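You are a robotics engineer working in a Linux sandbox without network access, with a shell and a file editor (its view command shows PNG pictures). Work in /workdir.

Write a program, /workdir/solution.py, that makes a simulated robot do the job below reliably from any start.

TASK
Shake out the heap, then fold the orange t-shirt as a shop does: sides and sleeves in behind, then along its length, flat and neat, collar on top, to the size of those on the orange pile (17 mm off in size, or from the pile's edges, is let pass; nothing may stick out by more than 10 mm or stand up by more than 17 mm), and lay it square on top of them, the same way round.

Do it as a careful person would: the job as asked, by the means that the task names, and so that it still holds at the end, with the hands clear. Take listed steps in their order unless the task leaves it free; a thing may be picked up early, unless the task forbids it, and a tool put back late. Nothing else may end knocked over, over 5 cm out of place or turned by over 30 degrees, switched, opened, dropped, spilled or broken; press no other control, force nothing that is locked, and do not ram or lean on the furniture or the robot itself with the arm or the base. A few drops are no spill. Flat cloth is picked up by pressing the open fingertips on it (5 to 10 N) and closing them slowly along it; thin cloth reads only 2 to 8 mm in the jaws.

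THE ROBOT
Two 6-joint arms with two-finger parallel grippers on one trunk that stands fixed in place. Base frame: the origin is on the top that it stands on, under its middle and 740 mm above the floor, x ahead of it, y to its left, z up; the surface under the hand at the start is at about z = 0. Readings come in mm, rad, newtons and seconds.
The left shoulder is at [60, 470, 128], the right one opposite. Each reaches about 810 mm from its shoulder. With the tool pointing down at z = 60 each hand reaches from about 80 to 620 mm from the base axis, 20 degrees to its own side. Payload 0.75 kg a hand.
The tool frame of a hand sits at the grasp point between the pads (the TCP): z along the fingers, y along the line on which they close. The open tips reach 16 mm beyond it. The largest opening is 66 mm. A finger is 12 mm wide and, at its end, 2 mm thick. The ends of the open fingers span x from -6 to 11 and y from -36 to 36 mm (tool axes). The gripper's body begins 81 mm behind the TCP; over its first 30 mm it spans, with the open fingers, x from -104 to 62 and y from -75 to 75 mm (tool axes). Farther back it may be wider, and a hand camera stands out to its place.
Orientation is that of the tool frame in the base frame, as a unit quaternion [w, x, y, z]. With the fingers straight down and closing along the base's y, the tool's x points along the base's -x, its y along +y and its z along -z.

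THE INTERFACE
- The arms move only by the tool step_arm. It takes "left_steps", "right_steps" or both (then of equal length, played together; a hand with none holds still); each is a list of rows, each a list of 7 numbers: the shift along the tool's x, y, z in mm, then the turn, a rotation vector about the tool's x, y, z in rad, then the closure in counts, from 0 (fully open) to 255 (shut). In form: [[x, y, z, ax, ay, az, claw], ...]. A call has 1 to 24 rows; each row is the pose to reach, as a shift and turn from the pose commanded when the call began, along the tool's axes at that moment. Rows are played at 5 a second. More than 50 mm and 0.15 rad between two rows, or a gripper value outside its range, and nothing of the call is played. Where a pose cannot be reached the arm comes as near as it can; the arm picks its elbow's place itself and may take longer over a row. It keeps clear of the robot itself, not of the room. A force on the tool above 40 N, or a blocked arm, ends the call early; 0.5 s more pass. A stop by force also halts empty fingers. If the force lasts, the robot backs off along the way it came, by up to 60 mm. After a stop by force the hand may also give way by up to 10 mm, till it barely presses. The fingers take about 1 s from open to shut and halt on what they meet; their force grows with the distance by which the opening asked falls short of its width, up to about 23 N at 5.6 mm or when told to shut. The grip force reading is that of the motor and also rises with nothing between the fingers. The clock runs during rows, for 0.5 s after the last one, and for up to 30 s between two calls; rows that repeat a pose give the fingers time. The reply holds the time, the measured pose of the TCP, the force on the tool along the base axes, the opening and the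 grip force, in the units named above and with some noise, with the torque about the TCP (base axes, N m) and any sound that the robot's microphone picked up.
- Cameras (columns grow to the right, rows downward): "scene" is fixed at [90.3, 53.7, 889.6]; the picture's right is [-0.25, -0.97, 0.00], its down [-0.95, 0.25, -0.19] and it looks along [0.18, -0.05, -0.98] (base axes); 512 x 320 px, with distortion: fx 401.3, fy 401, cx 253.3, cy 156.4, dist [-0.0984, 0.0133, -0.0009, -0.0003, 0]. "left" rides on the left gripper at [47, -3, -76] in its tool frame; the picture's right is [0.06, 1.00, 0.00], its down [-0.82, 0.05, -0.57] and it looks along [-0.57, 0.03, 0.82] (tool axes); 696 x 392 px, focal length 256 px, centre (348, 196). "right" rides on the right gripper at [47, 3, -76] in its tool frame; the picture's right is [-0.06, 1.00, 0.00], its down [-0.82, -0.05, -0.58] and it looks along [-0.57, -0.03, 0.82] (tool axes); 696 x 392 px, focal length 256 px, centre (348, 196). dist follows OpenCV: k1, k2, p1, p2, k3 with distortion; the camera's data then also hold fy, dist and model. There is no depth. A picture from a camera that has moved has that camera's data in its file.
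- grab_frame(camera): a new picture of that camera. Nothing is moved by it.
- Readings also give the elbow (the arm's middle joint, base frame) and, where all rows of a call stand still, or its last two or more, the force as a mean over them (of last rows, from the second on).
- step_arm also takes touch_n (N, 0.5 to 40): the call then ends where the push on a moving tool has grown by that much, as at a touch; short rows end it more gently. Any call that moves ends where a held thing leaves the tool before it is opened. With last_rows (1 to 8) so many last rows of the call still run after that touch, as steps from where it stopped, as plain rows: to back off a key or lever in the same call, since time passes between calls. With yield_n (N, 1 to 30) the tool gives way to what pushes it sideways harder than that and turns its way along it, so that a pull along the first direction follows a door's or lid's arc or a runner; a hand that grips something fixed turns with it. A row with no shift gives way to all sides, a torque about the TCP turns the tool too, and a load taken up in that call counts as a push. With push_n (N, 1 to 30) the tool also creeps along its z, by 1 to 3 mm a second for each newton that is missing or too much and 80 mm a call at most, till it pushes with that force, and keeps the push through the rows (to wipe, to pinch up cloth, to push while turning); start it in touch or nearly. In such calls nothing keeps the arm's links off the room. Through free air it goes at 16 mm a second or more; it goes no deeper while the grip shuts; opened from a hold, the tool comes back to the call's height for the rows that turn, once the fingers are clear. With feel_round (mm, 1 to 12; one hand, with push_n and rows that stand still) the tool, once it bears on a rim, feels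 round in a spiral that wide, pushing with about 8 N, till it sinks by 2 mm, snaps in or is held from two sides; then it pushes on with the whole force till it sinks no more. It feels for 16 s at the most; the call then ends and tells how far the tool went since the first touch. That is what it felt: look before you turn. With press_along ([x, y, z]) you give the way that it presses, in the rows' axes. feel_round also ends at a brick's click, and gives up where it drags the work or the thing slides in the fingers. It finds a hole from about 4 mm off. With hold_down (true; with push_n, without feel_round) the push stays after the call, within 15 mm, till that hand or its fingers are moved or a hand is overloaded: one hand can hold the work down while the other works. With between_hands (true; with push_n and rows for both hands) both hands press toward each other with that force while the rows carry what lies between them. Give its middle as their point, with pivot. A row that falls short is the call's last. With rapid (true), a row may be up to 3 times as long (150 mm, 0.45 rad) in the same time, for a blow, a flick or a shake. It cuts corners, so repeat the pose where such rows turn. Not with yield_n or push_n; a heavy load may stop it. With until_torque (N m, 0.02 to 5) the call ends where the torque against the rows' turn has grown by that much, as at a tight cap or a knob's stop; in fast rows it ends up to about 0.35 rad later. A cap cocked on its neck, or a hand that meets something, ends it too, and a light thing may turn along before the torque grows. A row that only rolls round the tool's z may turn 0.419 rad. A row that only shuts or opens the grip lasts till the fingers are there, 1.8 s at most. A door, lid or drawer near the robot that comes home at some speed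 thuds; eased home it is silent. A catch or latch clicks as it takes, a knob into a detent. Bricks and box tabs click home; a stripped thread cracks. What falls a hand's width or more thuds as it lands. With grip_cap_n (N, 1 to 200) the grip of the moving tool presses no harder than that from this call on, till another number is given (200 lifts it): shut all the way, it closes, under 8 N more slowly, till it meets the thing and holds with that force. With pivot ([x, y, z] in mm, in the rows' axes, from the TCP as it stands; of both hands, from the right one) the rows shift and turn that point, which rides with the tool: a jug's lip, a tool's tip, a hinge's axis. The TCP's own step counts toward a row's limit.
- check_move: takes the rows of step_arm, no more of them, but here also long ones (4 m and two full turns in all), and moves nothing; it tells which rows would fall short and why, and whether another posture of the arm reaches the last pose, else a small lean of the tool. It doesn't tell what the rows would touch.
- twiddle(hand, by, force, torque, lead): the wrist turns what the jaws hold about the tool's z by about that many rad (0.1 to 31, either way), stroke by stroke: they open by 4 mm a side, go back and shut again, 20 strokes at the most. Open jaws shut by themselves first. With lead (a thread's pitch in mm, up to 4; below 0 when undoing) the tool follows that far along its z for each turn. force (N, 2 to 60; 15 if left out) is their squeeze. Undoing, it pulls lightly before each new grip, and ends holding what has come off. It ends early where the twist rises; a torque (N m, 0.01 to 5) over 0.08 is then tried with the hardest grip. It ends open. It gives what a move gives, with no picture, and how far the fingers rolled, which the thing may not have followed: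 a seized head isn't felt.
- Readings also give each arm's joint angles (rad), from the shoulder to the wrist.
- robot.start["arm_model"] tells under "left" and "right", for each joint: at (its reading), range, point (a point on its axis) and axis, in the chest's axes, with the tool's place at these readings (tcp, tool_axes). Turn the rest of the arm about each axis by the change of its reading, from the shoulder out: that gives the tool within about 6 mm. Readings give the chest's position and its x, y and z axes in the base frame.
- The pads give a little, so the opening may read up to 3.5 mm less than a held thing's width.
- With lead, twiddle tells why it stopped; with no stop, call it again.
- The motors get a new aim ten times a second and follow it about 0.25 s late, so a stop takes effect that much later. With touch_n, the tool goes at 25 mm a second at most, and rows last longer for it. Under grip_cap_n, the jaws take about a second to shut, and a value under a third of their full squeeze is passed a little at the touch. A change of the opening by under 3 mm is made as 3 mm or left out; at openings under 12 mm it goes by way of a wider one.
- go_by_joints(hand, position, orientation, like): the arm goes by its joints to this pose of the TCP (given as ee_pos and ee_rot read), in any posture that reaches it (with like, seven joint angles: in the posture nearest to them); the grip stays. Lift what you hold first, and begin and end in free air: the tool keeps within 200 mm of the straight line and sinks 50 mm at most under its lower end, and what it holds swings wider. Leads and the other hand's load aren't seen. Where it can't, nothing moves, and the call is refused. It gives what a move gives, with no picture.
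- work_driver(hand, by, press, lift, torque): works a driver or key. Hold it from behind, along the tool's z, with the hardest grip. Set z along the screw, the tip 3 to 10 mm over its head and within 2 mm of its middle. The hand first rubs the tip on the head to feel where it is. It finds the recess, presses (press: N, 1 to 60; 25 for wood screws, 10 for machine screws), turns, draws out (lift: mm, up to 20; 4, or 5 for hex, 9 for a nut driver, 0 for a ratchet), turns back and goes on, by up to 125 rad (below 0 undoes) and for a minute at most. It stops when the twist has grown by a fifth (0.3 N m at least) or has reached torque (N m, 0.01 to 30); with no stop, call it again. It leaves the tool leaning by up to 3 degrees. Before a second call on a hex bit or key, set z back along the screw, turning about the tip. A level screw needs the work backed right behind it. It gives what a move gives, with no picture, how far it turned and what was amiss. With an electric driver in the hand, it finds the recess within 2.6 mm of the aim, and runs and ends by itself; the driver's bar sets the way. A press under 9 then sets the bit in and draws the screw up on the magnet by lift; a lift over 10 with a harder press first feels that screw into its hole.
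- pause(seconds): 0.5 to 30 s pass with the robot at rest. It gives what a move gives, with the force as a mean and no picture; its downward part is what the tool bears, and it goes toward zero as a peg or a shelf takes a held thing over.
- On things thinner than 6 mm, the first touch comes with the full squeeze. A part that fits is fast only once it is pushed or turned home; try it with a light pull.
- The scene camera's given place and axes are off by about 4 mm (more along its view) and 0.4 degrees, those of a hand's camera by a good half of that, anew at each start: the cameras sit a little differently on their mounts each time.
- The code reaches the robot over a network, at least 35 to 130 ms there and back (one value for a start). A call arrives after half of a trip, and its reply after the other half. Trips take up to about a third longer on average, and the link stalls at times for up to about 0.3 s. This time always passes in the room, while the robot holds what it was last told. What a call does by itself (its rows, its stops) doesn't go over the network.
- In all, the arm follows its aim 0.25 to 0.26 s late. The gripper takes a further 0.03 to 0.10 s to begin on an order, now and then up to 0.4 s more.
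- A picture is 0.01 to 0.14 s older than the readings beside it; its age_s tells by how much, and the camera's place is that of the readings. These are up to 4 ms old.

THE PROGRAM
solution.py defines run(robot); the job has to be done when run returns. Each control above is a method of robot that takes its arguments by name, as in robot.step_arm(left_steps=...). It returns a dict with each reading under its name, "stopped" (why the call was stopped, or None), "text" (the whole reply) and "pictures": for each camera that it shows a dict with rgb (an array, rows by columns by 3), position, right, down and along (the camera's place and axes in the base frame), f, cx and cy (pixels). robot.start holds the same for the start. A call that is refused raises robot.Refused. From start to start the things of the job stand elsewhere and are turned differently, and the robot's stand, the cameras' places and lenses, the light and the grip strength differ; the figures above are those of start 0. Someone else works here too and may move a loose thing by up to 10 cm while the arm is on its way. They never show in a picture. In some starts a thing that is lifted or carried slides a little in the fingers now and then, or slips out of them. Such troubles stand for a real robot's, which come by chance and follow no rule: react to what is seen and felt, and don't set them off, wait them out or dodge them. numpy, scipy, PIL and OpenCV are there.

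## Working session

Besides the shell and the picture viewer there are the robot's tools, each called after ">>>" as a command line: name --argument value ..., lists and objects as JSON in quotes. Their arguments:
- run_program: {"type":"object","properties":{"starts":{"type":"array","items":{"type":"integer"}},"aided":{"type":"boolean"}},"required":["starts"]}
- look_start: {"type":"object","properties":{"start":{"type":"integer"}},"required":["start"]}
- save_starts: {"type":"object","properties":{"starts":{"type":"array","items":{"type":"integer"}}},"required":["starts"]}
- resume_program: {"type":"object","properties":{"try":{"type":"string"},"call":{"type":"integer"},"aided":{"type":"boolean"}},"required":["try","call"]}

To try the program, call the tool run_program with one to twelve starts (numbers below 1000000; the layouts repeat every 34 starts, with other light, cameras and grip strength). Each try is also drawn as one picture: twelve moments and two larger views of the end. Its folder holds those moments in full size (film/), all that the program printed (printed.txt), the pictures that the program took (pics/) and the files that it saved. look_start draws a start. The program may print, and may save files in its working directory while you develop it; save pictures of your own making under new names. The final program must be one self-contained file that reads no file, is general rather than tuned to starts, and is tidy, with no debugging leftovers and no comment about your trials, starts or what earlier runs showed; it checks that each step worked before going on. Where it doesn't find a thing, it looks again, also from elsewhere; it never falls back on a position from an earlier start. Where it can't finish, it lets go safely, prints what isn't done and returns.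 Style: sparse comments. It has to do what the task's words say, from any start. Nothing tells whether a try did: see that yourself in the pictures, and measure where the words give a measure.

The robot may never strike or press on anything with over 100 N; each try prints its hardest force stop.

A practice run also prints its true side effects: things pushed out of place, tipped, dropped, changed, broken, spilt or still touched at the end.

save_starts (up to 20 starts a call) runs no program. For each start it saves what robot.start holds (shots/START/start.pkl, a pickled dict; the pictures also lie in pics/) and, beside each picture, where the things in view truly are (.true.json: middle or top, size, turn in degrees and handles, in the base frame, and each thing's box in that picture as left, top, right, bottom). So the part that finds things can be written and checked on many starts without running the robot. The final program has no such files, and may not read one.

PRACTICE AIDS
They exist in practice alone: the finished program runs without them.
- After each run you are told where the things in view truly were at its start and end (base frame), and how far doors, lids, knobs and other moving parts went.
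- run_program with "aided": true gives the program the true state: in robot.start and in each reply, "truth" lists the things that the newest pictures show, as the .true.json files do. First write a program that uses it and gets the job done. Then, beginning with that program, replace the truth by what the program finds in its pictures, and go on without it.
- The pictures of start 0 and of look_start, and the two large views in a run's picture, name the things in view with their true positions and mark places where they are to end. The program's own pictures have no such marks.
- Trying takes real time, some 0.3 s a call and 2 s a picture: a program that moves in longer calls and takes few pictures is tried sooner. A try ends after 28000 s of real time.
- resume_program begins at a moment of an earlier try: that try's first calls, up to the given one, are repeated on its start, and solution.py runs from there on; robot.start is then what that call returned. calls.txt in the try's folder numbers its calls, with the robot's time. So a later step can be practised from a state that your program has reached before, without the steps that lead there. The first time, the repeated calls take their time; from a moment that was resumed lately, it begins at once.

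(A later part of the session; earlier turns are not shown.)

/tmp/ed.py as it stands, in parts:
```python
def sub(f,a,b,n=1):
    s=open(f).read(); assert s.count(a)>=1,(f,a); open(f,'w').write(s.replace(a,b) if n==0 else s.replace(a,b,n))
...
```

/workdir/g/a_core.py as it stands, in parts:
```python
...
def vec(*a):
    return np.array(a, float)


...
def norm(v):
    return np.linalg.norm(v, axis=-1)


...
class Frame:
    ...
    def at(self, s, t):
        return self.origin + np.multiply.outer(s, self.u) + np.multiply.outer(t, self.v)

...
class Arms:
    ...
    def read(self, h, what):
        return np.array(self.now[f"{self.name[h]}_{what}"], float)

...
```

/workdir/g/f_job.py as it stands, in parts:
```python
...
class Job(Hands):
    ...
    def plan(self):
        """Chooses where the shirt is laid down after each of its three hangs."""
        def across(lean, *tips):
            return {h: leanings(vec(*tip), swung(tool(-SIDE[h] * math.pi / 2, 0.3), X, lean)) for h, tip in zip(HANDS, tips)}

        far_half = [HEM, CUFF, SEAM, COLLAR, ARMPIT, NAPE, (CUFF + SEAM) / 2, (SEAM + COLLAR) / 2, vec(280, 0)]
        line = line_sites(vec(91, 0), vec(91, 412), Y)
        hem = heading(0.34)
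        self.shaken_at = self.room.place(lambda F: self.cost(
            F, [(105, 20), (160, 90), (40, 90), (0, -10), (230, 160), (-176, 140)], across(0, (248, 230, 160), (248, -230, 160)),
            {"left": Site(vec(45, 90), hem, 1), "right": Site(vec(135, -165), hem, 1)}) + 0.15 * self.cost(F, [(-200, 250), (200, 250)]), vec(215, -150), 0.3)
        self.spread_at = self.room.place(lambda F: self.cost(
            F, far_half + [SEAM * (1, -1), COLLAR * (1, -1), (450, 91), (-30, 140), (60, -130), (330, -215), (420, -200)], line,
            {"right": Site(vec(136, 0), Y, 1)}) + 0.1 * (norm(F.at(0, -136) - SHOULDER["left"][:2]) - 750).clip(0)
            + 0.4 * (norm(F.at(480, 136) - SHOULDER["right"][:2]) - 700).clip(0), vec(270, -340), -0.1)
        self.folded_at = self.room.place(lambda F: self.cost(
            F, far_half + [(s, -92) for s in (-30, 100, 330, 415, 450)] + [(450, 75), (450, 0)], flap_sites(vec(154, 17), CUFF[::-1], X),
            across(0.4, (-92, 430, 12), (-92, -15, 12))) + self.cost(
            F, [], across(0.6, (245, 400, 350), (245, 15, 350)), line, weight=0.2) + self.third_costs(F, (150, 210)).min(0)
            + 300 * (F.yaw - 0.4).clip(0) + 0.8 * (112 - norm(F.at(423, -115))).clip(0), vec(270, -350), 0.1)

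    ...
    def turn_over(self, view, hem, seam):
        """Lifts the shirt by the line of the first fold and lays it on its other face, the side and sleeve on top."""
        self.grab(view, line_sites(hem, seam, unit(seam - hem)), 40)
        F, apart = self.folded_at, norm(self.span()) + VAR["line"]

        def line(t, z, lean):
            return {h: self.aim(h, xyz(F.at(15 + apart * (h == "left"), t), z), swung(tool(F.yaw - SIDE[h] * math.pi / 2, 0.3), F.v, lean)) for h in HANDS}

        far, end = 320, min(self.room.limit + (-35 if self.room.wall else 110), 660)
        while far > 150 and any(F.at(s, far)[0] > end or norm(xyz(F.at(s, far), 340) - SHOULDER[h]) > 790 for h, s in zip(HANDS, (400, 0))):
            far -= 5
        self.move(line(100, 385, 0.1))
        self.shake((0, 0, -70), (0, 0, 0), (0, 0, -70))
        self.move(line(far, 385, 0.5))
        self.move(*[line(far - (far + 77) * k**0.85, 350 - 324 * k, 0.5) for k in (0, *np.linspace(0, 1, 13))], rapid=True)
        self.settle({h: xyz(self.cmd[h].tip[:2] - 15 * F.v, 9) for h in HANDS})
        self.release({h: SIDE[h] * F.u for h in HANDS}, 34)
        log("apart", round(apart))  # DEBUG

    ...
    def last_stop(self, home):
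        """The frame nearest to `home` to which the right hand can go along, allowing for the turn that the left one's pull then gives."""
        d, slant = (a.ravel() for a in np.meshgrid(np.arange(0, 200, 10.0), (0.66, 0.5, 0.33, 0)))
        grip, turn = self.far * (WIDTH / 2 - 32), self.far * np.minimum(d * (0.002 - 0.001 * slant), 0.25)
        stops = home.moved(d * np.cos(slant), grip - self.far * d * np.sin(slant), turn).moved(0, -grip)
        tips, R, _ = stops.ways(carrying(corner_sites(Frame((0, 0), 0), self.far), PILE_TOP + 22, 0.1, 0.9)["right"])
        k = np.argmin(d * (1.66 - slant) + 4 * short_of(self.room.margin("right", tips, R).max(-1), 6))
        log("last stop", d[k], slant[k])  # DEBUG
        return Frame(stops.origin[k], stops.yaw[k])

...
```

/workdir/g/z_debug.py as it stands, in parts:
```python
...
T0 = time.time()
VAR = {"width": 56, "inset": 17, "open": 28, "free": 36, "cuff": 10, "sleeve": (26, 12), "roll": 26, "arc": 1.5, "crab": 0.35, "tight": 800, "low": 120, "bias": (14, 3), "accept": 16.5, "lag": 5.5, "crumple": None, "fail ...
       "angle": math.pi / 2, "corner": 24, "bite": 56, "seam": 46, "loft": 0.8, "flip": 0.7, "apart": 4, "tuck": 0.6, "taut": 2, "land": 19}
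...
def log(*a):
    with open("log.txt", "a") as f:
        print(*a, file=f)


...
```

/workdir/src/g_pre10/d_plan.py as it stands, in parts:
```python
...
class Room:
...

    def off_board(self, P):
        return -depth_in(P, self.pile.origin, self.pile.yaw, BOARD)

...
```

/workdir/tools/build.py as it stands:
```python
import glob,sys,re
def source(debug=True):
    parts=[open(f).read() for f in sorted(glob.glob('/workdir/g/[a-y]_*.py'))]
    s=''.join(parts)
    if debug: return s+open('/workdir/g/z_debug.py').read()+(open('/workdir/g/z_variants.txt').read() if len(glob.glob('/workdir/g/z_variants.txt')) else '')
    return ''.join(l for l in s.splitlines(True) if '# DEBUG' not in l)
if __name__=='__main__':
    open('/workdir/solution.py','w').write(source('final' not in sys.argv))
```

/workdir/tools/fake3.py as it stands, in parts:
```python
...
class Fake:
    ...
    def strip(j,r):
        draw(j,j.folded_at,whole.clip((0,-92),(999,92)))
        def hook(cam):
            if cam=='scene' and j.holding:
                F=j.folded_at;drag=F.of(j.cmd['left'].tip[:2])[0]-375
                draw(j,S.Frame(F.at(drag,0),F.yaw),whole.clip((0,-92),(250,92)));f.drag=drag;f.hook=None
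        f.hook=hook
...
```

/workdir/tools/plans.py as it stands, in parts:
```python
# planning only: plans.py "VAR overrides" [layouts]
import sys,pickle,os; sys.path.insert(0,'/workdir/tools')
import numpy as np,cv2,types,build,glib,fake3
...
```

View /workdir/view/a.png

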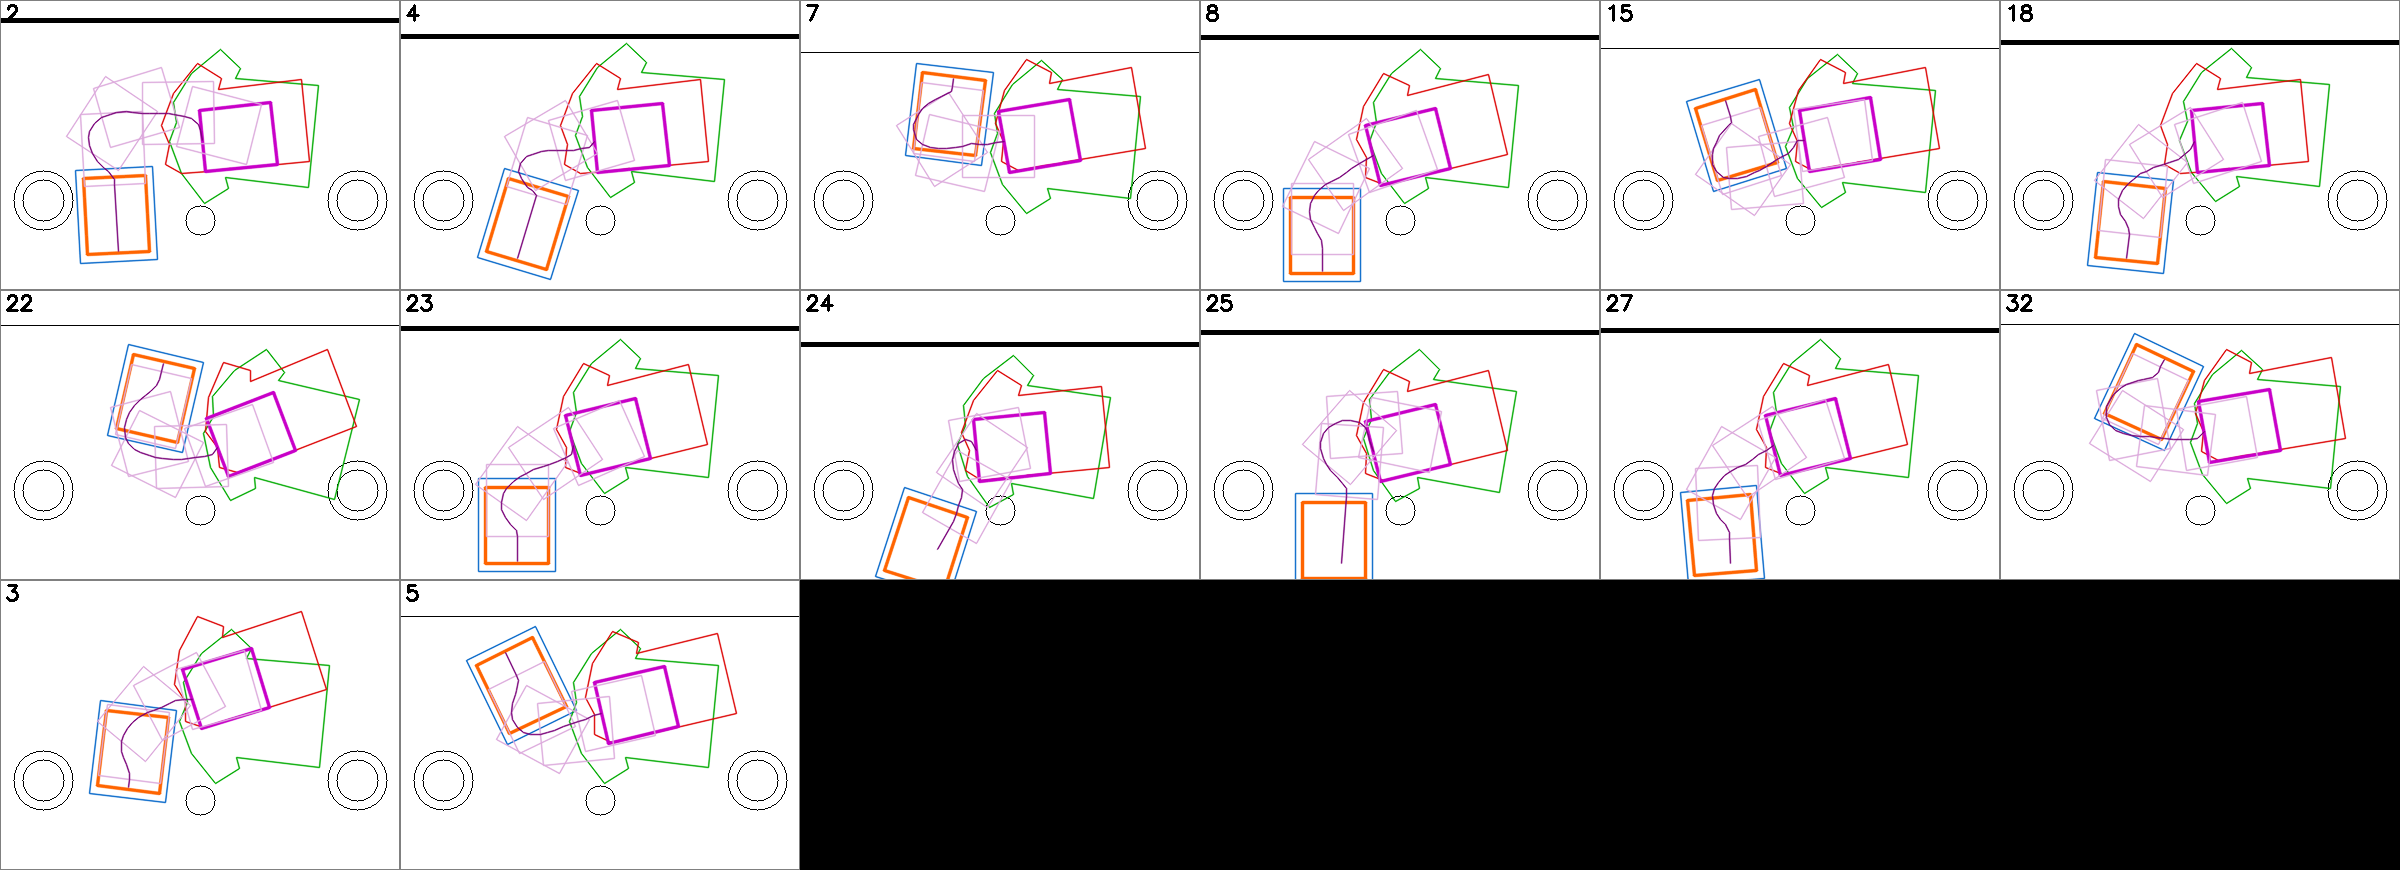

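```bash
cd /workdir; cat > /tmp/e.py <<'E'
import sys; sys.path.insert(0,'/workdir/tools')
from ed import *
J,H,D='g/f_job.py','g/e_hands.py','g/d_plan.py'
sub(D,'''    def off_board(self''','''    def beyond(self, P):
        """How much too far ahead table points lie for a hand to be over them."""
        return P[..., 0] - min(self.limit + (-35 if self.wall else 110), 660)

    def off_board(self''')
sub(J,'''        far, end = 320, min(self.room.limit + (-35 if self.room.wall else 110), 660)
        while far > 150 and any(F.at(s, far)[0] > end or''','''        far = 320
        while far > 150 and any(self.room.beyond(F.at(s, far)) > 0 or''')
sub(J,'''            + 300 * (F.yaw - 0.4).clip(0) + 0.8 * (112 - norm(F.at(423, -115))).clip(0), vec(270, -350), 0.1)''',
'''            + 300 * (F.yaw - 0.4).clip(0) + 0.8 * (125 - norm(F.at(423, -115))).clip(0) + 0.3 * self.room.beyond(F.at(0, 270)).clip(0),
            vec(270, -350), 0.1)''')
E
python3 /tmp/e.py; time OMP_NUM_THREADS=1 python3 tools/plans.py "replan=1" | cut -c1-200
```

```text
0 [ 99. 257.] [ 270. -318.] 0.10 sh 173 st 147 drag 130 last stop 0.0 0.66 tow run 50 lead 140 axle 160.0 via [  60 -120] cost 85 strain 26 askew 0.0 radius 68
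1 [345. 298.] [ 306. -336.] 0.17 sh 171 st 157 drag 150 last stop 0.0 0.66 tow run 50 lead 140 axle 96.0 via [-240   60] cost 135 strain 20 askew 0.0 radius 83
2 [ 20. 252.] [ 270. -318.] 0.10 sh 173 st 147 drag 130 last stop 0.0 0.66 tow run 200 lead 140 axle 160.0 via [120   0] cost 71 strain 20 askew 0.0 radius 45
3 [150. 202.] [ 402. -350.] 0.37 sh 186 st 162 drag 230 last stop 0.0 0.66 tow run 25 lead 140 axle 160.0 via [0 0] cost 73 strain 10 askew 0.01 radius 65
4 [ -7. 217.] [ 270. -314.] 0.10 sh 175 st 148 drag 150 last stop 0.0 0.66 tow run 200 lead 60 axle 160.0 via [   0 -120] cost 52 strain 2 askew 0.0 radius 47
5 [341. 236.] [ 352. -386.] 0.23 sh 187 st 170 drag 210 last stop 0.0 0.66 tow run 75 lead 140 axle 160.0 via [  0 -60] cost 69 strain 13 askew 0.0 radius 73
6 [314. 333.] [ 306. -336.] 0.17 sh 171 st 157 drag 150 last stop 10.0 0.66 tow run 25 lead 140 axle 96.0 via [-180 -120] cost 129 strain 30 askew 0.0 radius 72
7 [315. 154.] [ 306. -418.] 0.17 sh 167 st 144 drag 230 last stop 0.0 0.66 tow run 25 lead 140 axle 160.0 via [   0 -120] cost 112 strain 10 askew 0.05 radius 43
8 [-40. 235.] [ 252. -300.] 0.10 sh 167 st 134 drag 150 last stop 0.0 0.66 tow run 50 lead 140 axle 160.0 via [120   0] cost 65 strain 12 askew 0.0 radius 177
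9 [ 78. 217.] [ 306. -332.] 0.17 sh 172 st 160 drag 210 last stop 0.0 0.66 tow run 25 lead 140 axle 160.0 via [  60 -120] cost 77 strain 13 askew 0.03 radius 100
10 [120. 252.] [ 388. -282.] 0.37 sh 185 st 176 drag 150 last stop 0.0 0.66 tow run 25 lead 140 axle 160.0 via [60  0] cost 78 strain 20 askew 0.01 radius 91
11 [181. 209.] [ 402. -368.] 0.30 sh 211 st 193 drag 210 last stop 0.0 0.66 tow run 75 lead 140 axle 160.0 via [   0 -180] cost 90 strain 12 askew 0.0 radius 51
12 [321. 254.] [ 306. -332.] 0.17 sh 172 st 157 drag 150 last stop 0.0 0.66 tow run 50 lead 140 axle 160.0 via [-180    0] cost 97 strain 20 askew 0.0 radius 45
13 [324. 267.] [ 306. -332.] 0.17 sh 172 st 157 drag 150 last stop 0.0 0.66 tow run 50 lead 140 axle 160.0 via [-120  -60] cost 89 strain 21 askew 0.0 radius 52
14 [190. 245.] [ 306. -350.] 0.17 sh 168 st 153 drag 210 last stop 0.0 0.66 tow run 25 lead 140 axle 160.0 via [   0 -120] cost 90 strain 20 askew 0.04 radius 69
15 [252. 191.] [ 306. -400.] 0.17 sh 164 st 147 drag 210 last stop 0.0 0.66 tow run 50 lead 140 axle 160.0 via [  60 -120] cost 96 strain 11 askew 0.0 radius 48
16 [ 89. 270.] [ 270. -300.] 0.10 sh 182 st 152 drag 150 last stop 0.0 0.66 tow run 75 lead 140 axle 160.0 via [ 60 -60] cost 85 strain 30 askew 0.0 radius 66
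17 [164. 238.] [ 338. -332.] 0.24 sh 174 st 160 drag 210 last stop 0.0 0.66 tow run 75 lead 60 axle 96.0 via [  0 -60] cost 131 strain 20 askew 0.0 radius 70
18 [ -3. 210.] [ 270. -314.] 0.10 sh 175 st 148 drag 150 last stop 0.0 0.66 tow run 75 lead 140 axle 160.0 via [  60 -180] cost 58 strain 10 askew 0.0 radius 118
19 [  6. 219.] [ 288. -318.] 0.10 sh 190 st 167 drag 170 last stop 0.0 0.66 tow run 75 lead 140 axle 160.0 via [  60 -180] cost 54 strain 10 askew 0.0 radius 83
20 [351. 309.] [ 306. -336.] 0.17 sh 171 st 157 drag 150 last stop 20.0 0.66 tow run 75 lead 60 axle 160.0 via [-240    0] cost 94 strain 27 askew 0.0 radius 38
21 [309. 376.] [ 306. -336.] 0.17 sh 171 st 157 drag 150 last stop 100.0 0.66 tow run 50 lead 140 axle 160.0 via [ -60 -120] cost 75 strain 20 askew 0.0 radius 50
22 [331. 136.] [ 352. -418.] 0.30 sh 169 st 140 drag 230 last stop 0.0 0.66 tow run 50 lead 60 axle 160.0 via [-240   60] cost 123 strain 1 askew 0.0 radius 52
23 [-40. 250.] [ 252. -300.] 0.10 sh 167 st 134 drag 150 last stop 0.0 0.66 tow run 50 lead 140 axle 160.0 via [ 120 -120] cost 63 strain 20 askew 0.0 radius 150
24 [-96. 222.] [ 220. -318.] 0.10 sh 130 st 124 drag 210 last stop 120.0 0.33 tow run 75 lead 60 axle 160.0 via [120  60] cost 72 strain 44 askew 0.0 radius 52
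25 [-85. 200.] [ 252. -300.] 0.10 sh 167 st 134 drag 150 last stop 50.0 0.5 tow run 200 lead 140 axle 160.0 via [60 60] cost 53 strain 0 askew 0.0 radius 41
26 [ 33. 202.] [ 306. -350.] 0.17 sh 168 st 153 drag 210 last stop 0.0 0.66 tow run 50 lead 140 axle 160.0 via [  60 -180] cost 72 strain 10 askew 0.0 radius 81
27 [-70. 235.] [ 234. -318.] 0.10 sh 142 st 117 drag 170 last stop 30.0 0.66 tow run 125 lead 140 axle 160.0 via [180  60] cost 68 strain 10 askew 0.0 radius 46
28 [351. 392.] [ 306. -336.] 0.17 sh 171 st 157 drag 150 last stop 110.0 0.66 tow run 25 lead 60 axle 160.0 via [-240    0] cost 85 strain 31 askew 0.0 radius 37
29 [ 46. 238.] [ 306. -332.] 0.17 sh 172 st 160 drag 210 last stop 0.0 0.66 tow run 25 lead 140 axle 160.0 via [60  0] cost 61 strain 12 askew 0.0 radius 141
30 [327. 384.] [ 306. -336.] 0.17 sh 171 st 157 drag 150 last stop 80.0 0.66 tow run 125 lead 140 axle 96.0 via [-120    0] cost 126 strain 47 askew 0.0 radius 83
31 [199. 219.] [ 406. -350.] 0.37 sh 190 st 166 drag 230 last stop 0.0 0.66 tow run 75 lead 60 axle 160.0 via [0 0] cost 75 strain 10 askew 0.0 radius 37
32 [351. 156.] [ 306. -418.] 0.17 sh 167 st 144 drag 230 last stop 0.0 0.66 tow run 25 lead 140 axle 160.0 via [-120   60] cost 122 strain 10 askew 0.01 radius 44
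33 [-23. 249.] [ 270. -300.] 0.10 sh 182 st 152 drag 150 last stop 0.0 0.66 tow run 50 lead 140 axle 160.0 via [120   0] cost 61 strain 16 askew 0.0 radius 194all:1324: RuntimeWarning: divide by zero encountered in divide

real	1m18.527s
user	2m14.069s
sys	0m15.976s
```

View /workdir/view/a.png

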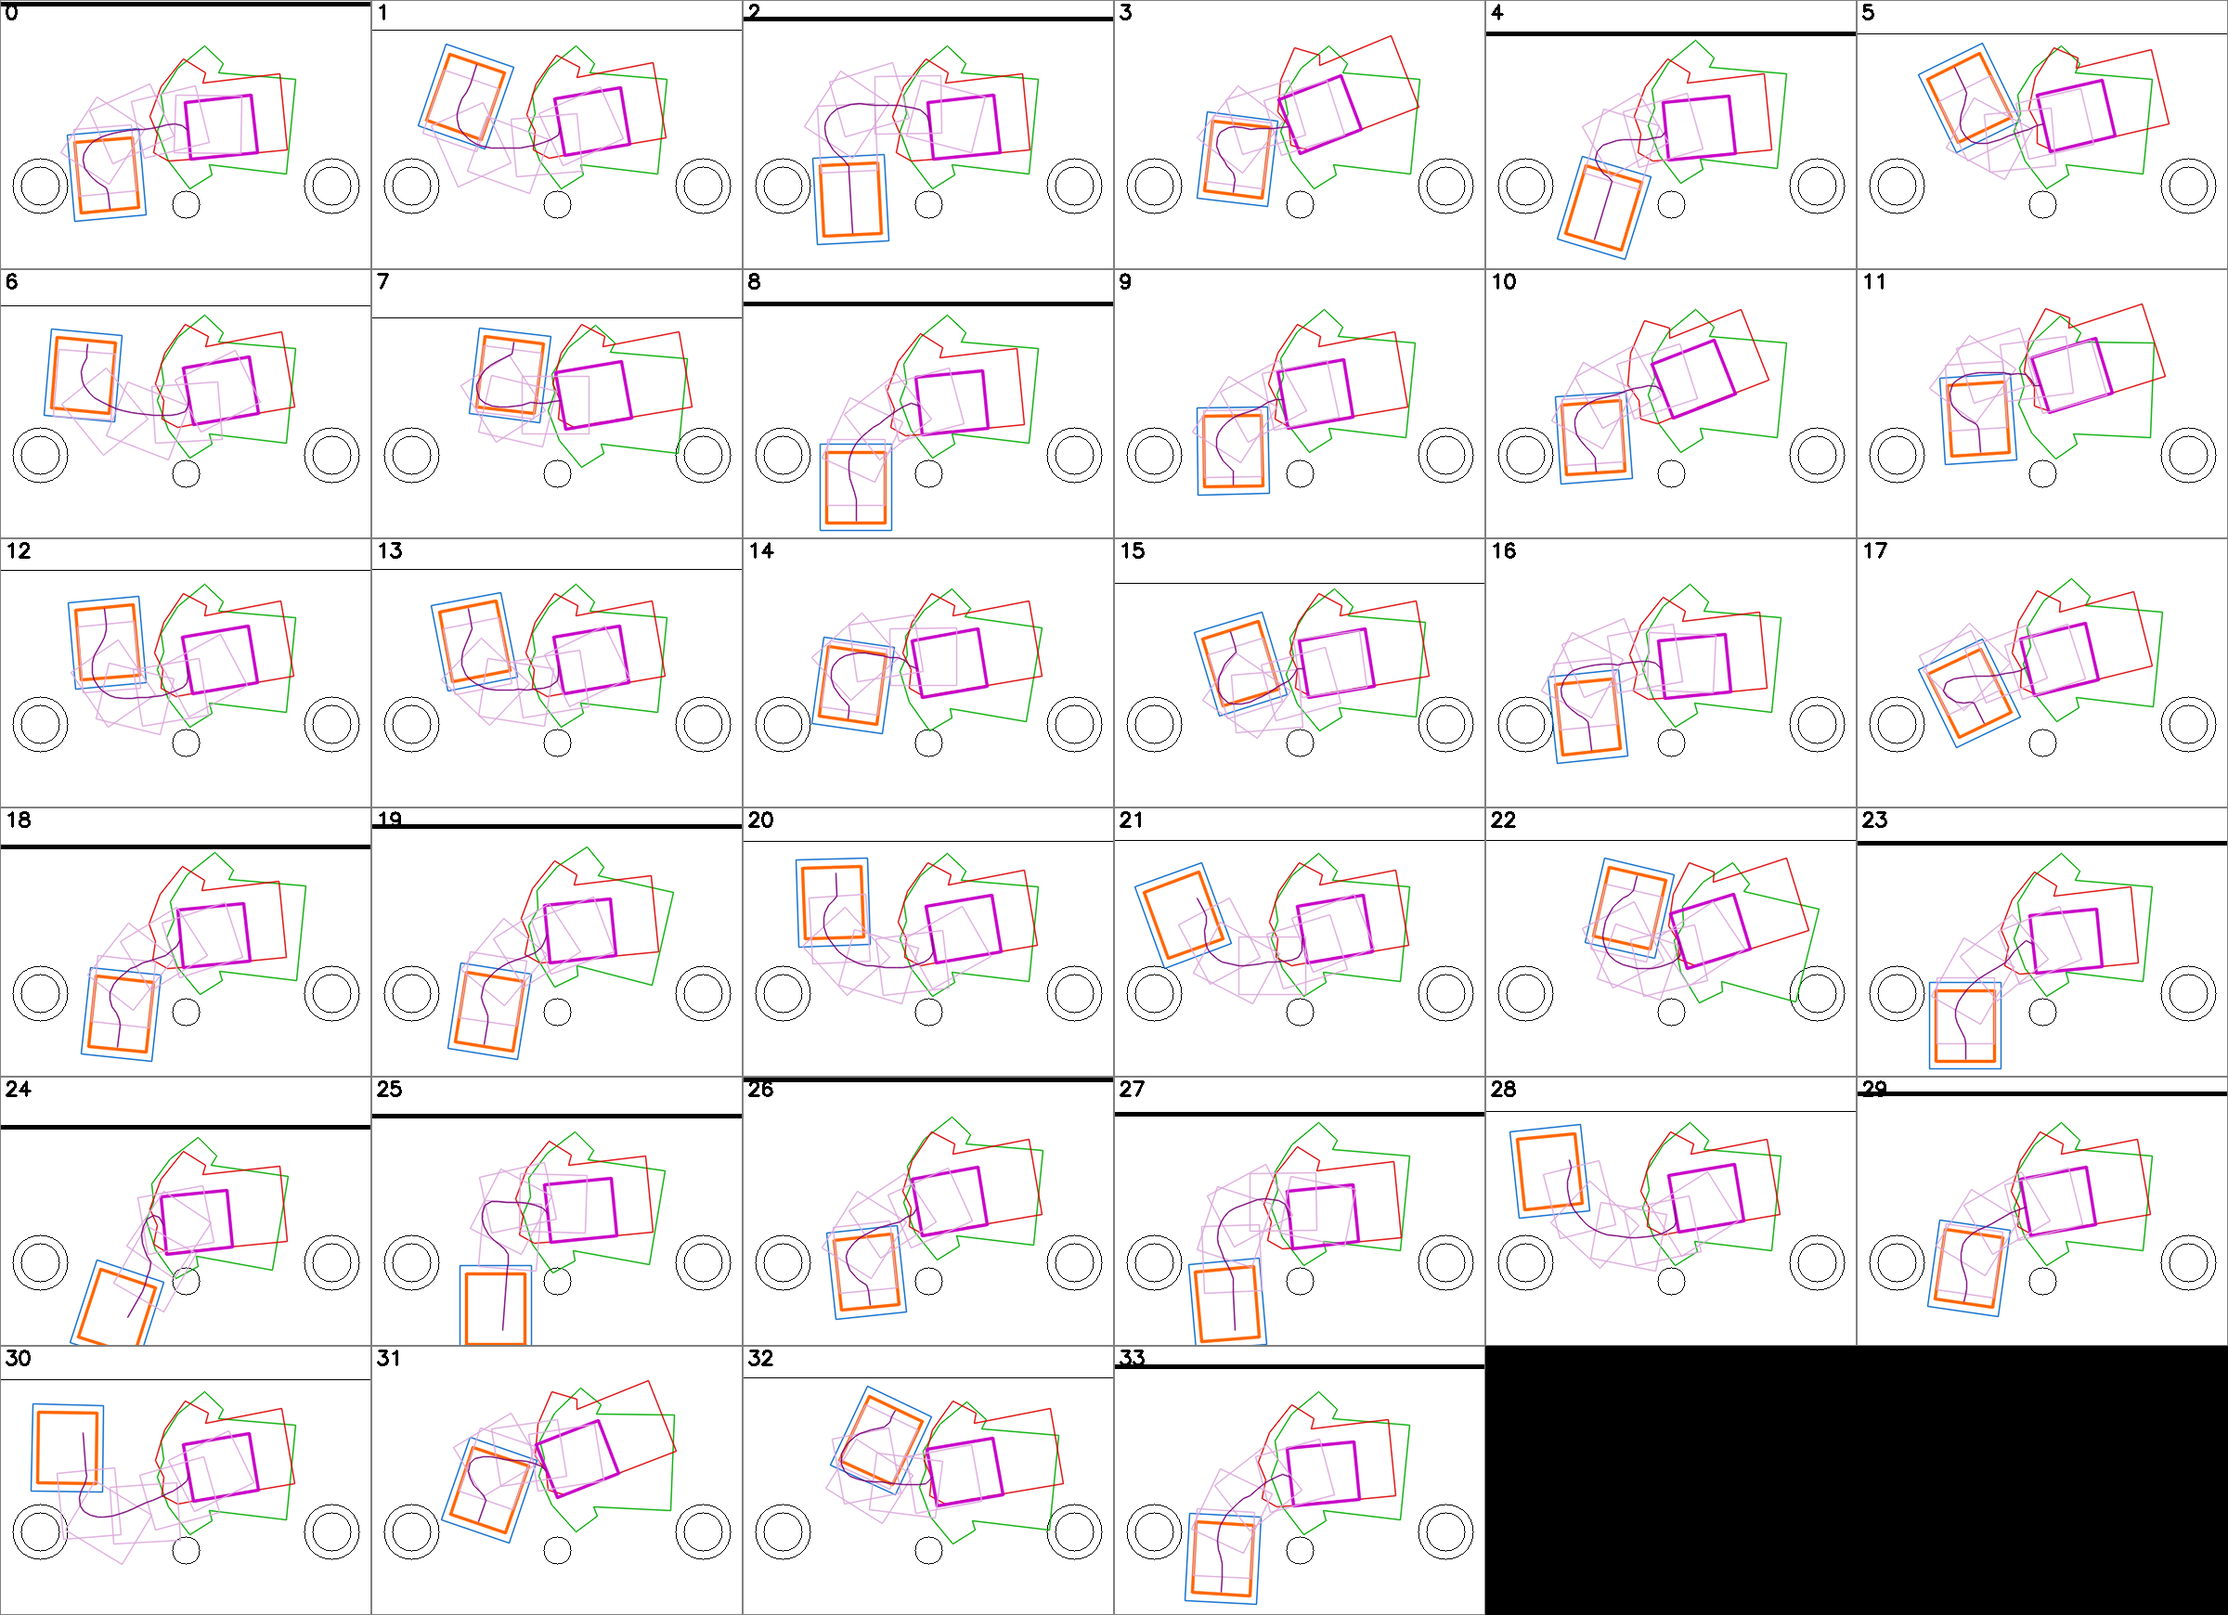

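```bash
cd /workdir; export OMP_NUM_THREADS=1; F='s/\[ *[0-9. -]*\] [-0-9.]* c[0-9]* //g'; ROUNDS=2 python3 tools/fake3.py 7 25 | sed "$F" | cut -c1-400; VARS="fail='flap',rounds=2" python3 tools/fake3.py 22 24 | sed "$F" | cut -c1-400; VARS="crumple='right'" python3 tools/fake3.py 8 32 | sed "$F" | cut -c1-400
```

```text
7 t=511 cpu=29.4 lim 504 pile [315. 154.] ['drag 230 cost 48', 'last stop 0.0 0.66', 'tow run 50 lead 140 axle 160.0 via [-60 -60] cost 111 strain 10 askew 0.0 radius 44', 'drag 230 cost 48', 'last stop 0.0 0.66', 'tow run 50 lead 140 axle 160.0 via [-60 -60] cost 111 strain 10 askew 0.0 radius 44'] strains [7, 0, 0, 2, 0, 0, 10, 0, 44, 1, 7, 0, 0, 2, 0, 0, 10, 0, 44, 1, 7]
Trouble: the shirt stands -9 mm out over the pile.
Trouble: the shirt stands -9 mm out over the pile.
Not done: the shirt does not lie neatly folded and square on the pile.
25 t=545 cpu=29.9 lim 532 pile [ -85. -200.] ['drag 170 cost 57', 'last stop 50.0 0.5', 'tow run 200 lead 140 axle 160.0 via [120  60] cost 56 strain 0 askew 0.0 radius 48', 'drag 170 cost 57', 'last stop 50.0 0.5', 'tow run 200 lead 140 axle 160.0 via [120  60] cost 56 strain 0 askew 0.0 radius 48'] strains [2, 0, 0, 0, 0, 0, 8, 4, 48, 1, 48, 2, 0, 0, 0, 0, 0, 8, 4, 48, 1, 48, 2]
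      towing: right -6 row 1 [[-133.0, 49.0, 76.0]]
      towing: right -47 row 6 [[-144.0, 50.0, 74.0]]
      towed: right -8 row 2 [[-151.0, 51.0, 67.0]]
      towed: right -12 row 0 [[-151.0, 51.0, 88.0]]
      landed: right -18 row 1 [[-148.0, 54.0, 98.0]]
      landed: right -4 row 1 [[-150.0, 24.0, 198.0]]
      landed: right -37 row 2 [[-67.0, 27.0, 202.0]]
      towing: right -6 row 1 [[-133.0, 50.0, 76.0]]
      towing: right -48 row 6 [[-144.0, 51.0, 74.0]]
      towed: right -8 row 2 [[-151.0, 52.0, 67.0]]
      towed: right -13 row 0 [[-151.0, 52.0, 88.0]]
      landed: right -18 row 1 [[-147.0, 54.0, 98.0]]
      landed: right -4 row 1 [[-150.0, 24.0, 168.0]]
      landed: right -42 row 7 [[142.0, -20.0, 212.0]]
Trouble: the shirt stands -10 mm out over the pile.
Trouble: the shirt stands -10 mm out over the pile.
Not done: the shirt does not lie neatly folded and square on the pile.
22 t=417 cpu=22.7 lim 554 pile [331. 136.] ['drag 230 cost 59', 'last stop 0.0 0.66', 'tow run 50 lead 60 axle 160.0 via [-240   60] cost 124 strain 0 askew 0.0 radius 45'] strains [7, 1, 0, 2, 7, 0, 9, 0, 2, 7, 0, 9, 1, 45, 1, 7]
Trouble: experiment.
24 t=428 cpu=23.1 lim 496 pile [ -96. -222.] ['drag 210 cost 64', 'last stop 120.0 0.33', 'tow run 125 lead 60 axle 160.0 via [0 0] cost 59 strain 54 askew 0.0 radius 67'] strains [1, 0, 1, 2, 0, 0, 15, 1, 2, 0, 0, 15, 6, 67, 9, 1]
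      towed: right -9 row 5 [[40.0, 22.0, 53.0]]
      towed: right -8 row 3 [[-10.0, 35.0, 82.0]]
Trouble: experiment.
8 t=253 cpu=14.8 lim 548 pile [ -40. -235.] ['drag 150 cost 57', 'last stop 0.0 0.66', 'tow run 50 lead 140 axle 160.0 via [120   0] cost 64 strain 13 askew 0.0 radius 174'] strains [2, 0, 0, 0, 0, 0, 7, 1, 174, 1, 2]
32 t=258 cpu=14.9 lim 558 pile [351. 156.] ['drag 230 cost 52', 'last stop 0.0 0.66', 'tow run 25 lead 140 axle 160.0 via [-180   60] cost 123 strain 11 askew 0.01 radius 62'] strains [7, 0, 0, 0, 0, 0, 10, 0, 62, 1, 7]
```

>>> save_starts --starts '[653,661,668,678,671,673,647,654,649,667,660,664]'

```text
shots/653: start.pkl, pics/000_scene.true.json, pics/000_right.true.json, pics/000_left.true.json
shots/661: start.pkl, pics/000_scene.true.json, pics/000_right.true.json, pics/000_left.true.json
shots/668: start.pkl, pics/000_scene.true.json, pics/000_right.true.json, pics/000_left.true.json
shots/678: start.pkl, pics/000_scene.true.json, pics/000_right.true.json, pics/000_left.true.json
shots/671: start.pkl, pics/000_scene.true.json, pics/000_right.true.json, pics/000_left.true.json
shots/673: start.pkl, pics/000_scene.true.json, pics/000_right.true.json, pics/000_left.true.json
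shots/647: start.pkl, pics/000_scene.true.json, pics/000_right.true.json, pics/000_left.true.json
shots/654: start.pkl, pics/000_scene.true.json, pics/000_right.true.json, pics/000_left.true.json
shots/649: start.pkl, pics/000_scene.true.json, pics/000_right.true.json, pics/000_left.true.json
shots/667: start.pkl, pics/000_scene.true.json, pics/000_right.true.json, pics/000_left.true.json
shots/660: start.pkl, pics/000_scene.true.json, pics/000_right.true.json, pics/000_left.true.json
shots/664: start.pkl, pics/000_scene.true.json, pics/000_right.true.json, pics/000_left.true.json
```

```bash
cd /workdir; export OMP_NUM_THREADS=1; python3 - <<'E'
import sys; sys.path.insert(0,'/workdir/tools')
from ed import *
sub('g/f_job.py','PILE_TOP + 22, 0.1, 0.9)["right"])','PILE_TOP + 22, 0.1, VAR["most"])["right"])')
sub('g/z_debug.py','"lag": 5.5','"lag": 5.5, "most": 0.9')
E
for m in 0.9 0.8 0.7; do echo most $m; python3 tools/plans.py "most=$m" 6 8 20 21 23 24 25 27 28 30 2>/dev/null| sed 's/\[.*drag//' | cut -c1-130; done; grep -E "TIGHT|^\[t" /tmp/fk/25/log.txt | tail -5; cat > /tmp/t25.py <<'E'
import json,numpy as np,sys,types
sys.path.insert(0,'/workdir/tools'); import glib
for d in ['runs/031_start602','runs/033_start642','runs/033_start640','runs/031_start599']:
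    L=open(d+'/log.txt').read().split('\n'); i=[k for k,l in enumerate(L) if l.startswith('last stop')][0]
    print(d,L[i],[l.strip()[:90] for l in L[i:] if 'TIGHT' in l or '!' in l][:8])
E
python3 /tmp/t25.py
```

```text
most 0.9
6  150 last stop 10.0 0.66 tow run 25 lead 140 axle 96.0 via [-180 -120] cost 129 strain 30 askew 0.0 radius 72
8  150 last stop 0.0 0.66 tow run 50 lead 140 axle 160.0 via [120   0] cost 65 strain 12 askew 0.0 radius 177
20  150 last stop 20.0 0.66 tow run 75 lead 60 axle 160.0 via [-240    0] cost 94 strain 27 askew 0.0 radius 38
21  150 last stop 100.0 0.66 tow run 50 lead 140 axle 160.0 via [ -60 -120] cost 75 strain 20 askew 0.0 radius 50
23  150 last stop 0.0 0.66 tow run 50 lead 140 axle 160.0 via [ 120 -120] cost 63 strain 20 askew 0.0 radius 150
24  210 last stop 120.0 0.33 tow run 75 lead 60 axle 160.0 via [120  60] cost 72 strain 44 askew 0.0 radius 52
25  150 last stop 50.0 0.5 tow run 200 lead 140 axle 160.0 via [60 60] cost 53 strain 0 askew 0.0 radius 41
27  170 last stop 30.0 0.66 tow run 125 lead 140 axle 160.0 via [180  60] cost 68 strain 10 askew 0.0 radius 46
28  150 last stop 110.0 0.66 tow run 25 lead 60 axle 160.0 via [-240    0] cost 85 strain 31 askew 0.0 radius 37
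30  150 last stop 80.0 0.66 tow run 125 lead 140 axle 96.0 via [-120    0] cost 126 strain 47 askew 0.0 radius 83
most 0.8
6  150 last stop 10.0 0.66 tow run 25 lead 140 axle 96.0 via [-180 -120] cost 129 strain 30 askew 0.0 radius 72
8  150 last stop 0.0 0.66 tow run 50 lead 140 axle 160.0 via [120   0] cost 65 strain 12 askew 0.0 radius 177
20  150 last stop 20.0 0.66 tow run 75 lead 60 axle 160.0 via [-240    0] cost 94 strain 27 askew 0.0 radius 38
21  150 last stop 100.0 0.66 tow run 50 lead 140 axle 160.0 via [ -60 -120] cost 75 strain 20 askew 0.0 radius 50
23  150 last stop 0.0 0.66 tow run 50 lead 140 axle 160.0 via [ 120 -120] cost 63 strain 20 askew 0.0 radius 150
24  210 last stop 140.0 0.33 tow run 50 lead 60 axle 160.0 via [120  60] cost 77 strain 49 askew 0.0 radius 48
25  150 last stop 50.0 0.33 tow run 200 lead 140 axle 160.0 via [60  0] cost 53 strain 0 askew 0.0 radius 61
27  170 last stop 30.0 0.66 tow run 125 lead 140 axle 160.0 via [180  60] cost 68 strain 10 askew 0.0 radius 46
28  150 last stop 110.0 0.66 tow run 25 lead 60 axle 160.0 via [-240    0] cost 85 strain 31 askew 0.0 radius 37
30  150 last stop 80.0 0.66 tow run 125 lead 140 axle 96.0 via [-120    0] cost 126 strain 47 askew 0.0 radius 83
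most 0.7
6  150 last stop 20.0 0.66 tow run 75 lead 60 axle 96.0 via [-180    0] cost 127 strain 28 askew 0.0 radius 81
8  150 last stop 0.0 0.66 tow run 50 lead 140 axle 160.0 via [120   0] cost 65 strain 12 askew 0.0 radius 177
20  150 last stop 20.0 0.66 tow run 75 lead 60 axle 160.0 via [-240    0] cost 94 strain 27 askew 0.0 radius 38
21  150 last stop 110.0 0.66 tow run 75 lead 140 axle 160.0 via [   0 -120] cost 73 strain 20 askew 0.0 radius 87
23  150 last stop 0.0 0.66 tow run 50 lead 140 axle 160.0 via [ 120 -120] cost 63 strain 20 askew 0.0 radius 150
24  210 last stop 130.0 0.0 tow run 125 lead 60 axle 160.0 via [60 60] cost 43 strain 14 askew 0.0 radius 45
25  150 last stop 60.0 0.33 tow run 200 lead 140 axle 160.0 via [60  0] cost 52 strain 0 askew 0.0 radius 58
27  170 last stop 30.0 0.66 tow run 125 lead 140 axle 160.0 via [180  60] cost 68 strain 10 askew 0.0 radius 46
28  150 last stop 110.0 0.66 tow run 25 lead 60 axle 160.0 via [-240    0] cost 85 strain 31 askew 0.0 radius 37
30  150 last stop 90.0 0.66 tow run 75 lead 140 axle 96.0 via [-120  -60] cost 120 strain 28 askew 0.0 radius 79
runs/031_start602 last stop 80.0 0.33 []
runs/033_start642 last stop 80.0 0.66 ['TIGHT right -23 row 12 [[305.0, 286.0, 82.0]]', '! right hand out of reach, approached as far as the arm can: row 14 (row 14: the arm is st', 'TIGHT right -23 row 3 [[360.0, 273.0, 74.0]]', '! right hand out of reach, approached as far as the arm can: row 3 (row 3: joint 6 at its ', '! right hand out of reach, approached as far as the arm can: row 1 (row 1: joint 6 at its ', '! right hand out of reach, approached as far as the arm can: row 1 (row 1: joint 2, 6 at i', '! right hand out of reach, approached as far as the arm can: row 1 (row 1: joint 6 at its ', 'TIGHT right -13 row 0 [[370.0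, 266.0, 107.0]]']
runs/033_start640 last stop 100.0 0.66 ['TIGHT gap -6 row 6 [[155.0, 91.0, 24.0], [264.0, 114.0, 25.0]]', 'TIGHT gap -10 row 8 [[154.0, 87.0, 13.0], [264.0, 114.0, 25.0]]', 'TIGHT gap -7 row 0 [[154.0, 87.0, 25.0], [264.0, 114.0, 25.0]]', 'TIGHT right -1 row 1 [[380.0, 139.0, 210.0]]', '! stopped in row 9 (right hand): the held thing left the tool; the commanded pose is now t', '! stopped in row 4 (right hand): the held thing left the tool; the commanded pose is now t']
runs/031_start599 last stop 80.0 0.66 []
```

```bash
cd /workdir; awk '/^last stop/{f=1} f' runs/033_start642/log.txt | grep -vE "truth|align|strain [0-9]*$" | cut -c1-230 | sed -n 1,48p
```

```text
last stop 80.0 0.66
tow run 25 lead 140 axle 96.0 via [ -60 -120] cost 113 strain 52 askew 0.0 radius 119
[t=205.3 r=1333] 24r  | l [155,-70,32] e[4,5,3] op 56.0 F[0,-1,2] | r [282,-69,32] e[1,-3,9] op 56.0 F[1,0,3]
[t=210.1 r=1390] 17r ['push_n'] | l [148,-58,13] e[7,1,-15] op 1.4 F[1,2,1] | r [287,-50,13] e[-5,4,-2] op 8.4 F[-4,-6,10]
[t=210.9 r=1401] 1r  | l [154,-65,25] e[0,14,-14] op 1.4 F[0,0,-4] | r [283,-45,25] e[-3,-5,-12] op 7.8 F[-1,1,-2]
GRIP left op 1.4 in 18 side 1
GRIP right op 7.8 in 19 side -3
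[t=211.8 r=1416] 1r  | l [154,-65,14] e[0,10,-1] op 1.7 F[0,-5,-1]
[t=214.3 r=1444] 5r  | l [150,-34,25] e[2,10,-7] op 32.5 F[1,-8,-2]
[t=215.4 r=1456] 3r  | l [150,-34,115] e[1,10,-12] op 32.5 F[0,0,-4]
[t=217.1 r=1476] 5r  | l [163,-59,33] e[0,6,12] op 62.6 F[0,-1,3]
[t=221.2 r=1524] 17r ['push_n','press_along'] | l [164,-64,13] e[1,5,-15] op 2.9 F[-2,7,9]
[t=222.0 r=1535] 1r  | l [164,-64,25] e[0,13,-23] op 2.3 F[-1,0,-5]
GRIP left op 2.3 in 22 side 1
[t=222.8 r=1546] 1r  | l [164,-64,14] e[0,10,-10] op 2.3 F[0,-7,-1]
[t=230.3 r=1620] 5r  | l [159,-33,25] e[2,10,-15] op 32.5 F[1,-9,-2]
[t=231.5 r=1637] 3r  | l [159,-33,115] e[2,9,-20] op 32.5 F[1,-1,-4]
[t=233.5 r=1664] 7r  | l [171,-61,24] e[0,6,4] op 63.8 F[0,-2,2]
[t=237.8 r=1730] 17r ['push_n','press_along'] | l [171,-56,13] e[3,2,-11] op 8.1 F[0,0,10]
[t=238.6 r=1742] 1r  | l [171,-56,25] e[1,11,-16] op 6.7 F[1,4,-3]
GRIP left op 6.7 in 26 side 3
held [[18.0, 40.0], [21.0, -68.0]] sides [ 91. -88.]
[t=239.5 r=1756] 1r  | l [172,-54,35] e[0,11,-23] op 6.7 F[0,-3,-4] | r [284,-45,35] e[-4,-7,-15] op 7.8 F[-1,1,-4]
== towed 16
[t=243.4 r=1819] 15r  | l [174,303,107] e[0,3,3] op 6.1 F[2,-6,0] | r [275,247,99] e[0,-7,2] op 7.5 F[-2,-8,1]
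== towed 17
[t=247.6 r=1894] 16r  | l [250,385,81] e[-15,0,4] op 6.1 F[-3,-2,-1] | r [310,286,82] e[-5,-5,-18] op 7.5 F[-1,7,-5]
    TIGHT right -23 row 12 [[305.0, 286.0, 82.0]]
    ! right hand out of reach, approached as far as the arm can: row 14 (row 14: the arm is stretched; short by 1.0 mm and 0.122 rad)
[t=248.8 r=1909] 3r  | l [250,385,81] e[-4,6,4] op 6.1 F[-4,-1,-1] | r [310,286,82] e[0,1,21] op 7.5 F[0,-2,2]
== towing 18
steer [148. -36.] front [-36. -10.] tail 18 sag [ -4. -10.] fix [11.  2. 11.]
[t=250.8 r=1935] 6r  | l [298,381,77] e[-3,5,5] op 6.1 F[-6,-1,-2] | r [321,267,71] e[0,0,-10] op 7.2 F[4,11,-7]
== towing 19
steer [100. -52.] front [-13. -10.] tail 13 sag [-5. 10.] fix [11.  5. 20.]
[t=252.0 r=1956] 1r  | l [313,382,73] e[-5,5,5] op 6.1 F[-6,1,0] | r [342,270,88] e[-2,-1,-8] op 7.2 F[0,-2,-2]
== towing 20
steer [ 82. -51.] front [-13.  -7.] tail 10 sag [-5.  8.] fix [11.  5. 10.]
[t=253.0 r=1978] 1r  | l [342,387,70] e[-6,5,5] op 6.1 F[-5,1,0] | r [360,273,83] e[-2,0,17] op 7.2 F[0,-8,5]
== towed 21
[t=254.3 r=2007] 9r  | l [342,387,64] e[-5,5,10] op 6.1 F[-5,0,0] | r [360,273,53] e[-1,3,44] op 7.2 F[-4,-4,5]
    TIGHT right -23 row 3 [[360.0, 273.0, 74.0]]
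    ! right hand out of reach, approached as far as the arm can: row 3 (row 3: joint 6 at its end (1 is at the shoulder); short by 5.0 mm and 0.14 rad)
[t=255.1 r=2023] 1r  | l [342,387,85] e[-5,4,-3] op 6.1 F[1,0,-5] | r [360,276,127] e[0,1,-27] op 7.2 F[-4,-5,6]
    ! right hand out of reach, approached as far as the arm can: row 1 (row 1: joint 6 at its end (1 is at the shoulder); short by 25.0 mm and 0.14 rad)
== landed 22
[t=256.2 r=2047] 5r  | r [359,248,123] e[1,30,-21] op 18.3 F[-3,-5,6]
    ! right hand out of reach, approached as far as the arm can: row 1 (row 1: joint 2, 6 at its end (1 is at the shoulder); short by 4.0 mm and 0.105 rad)
```

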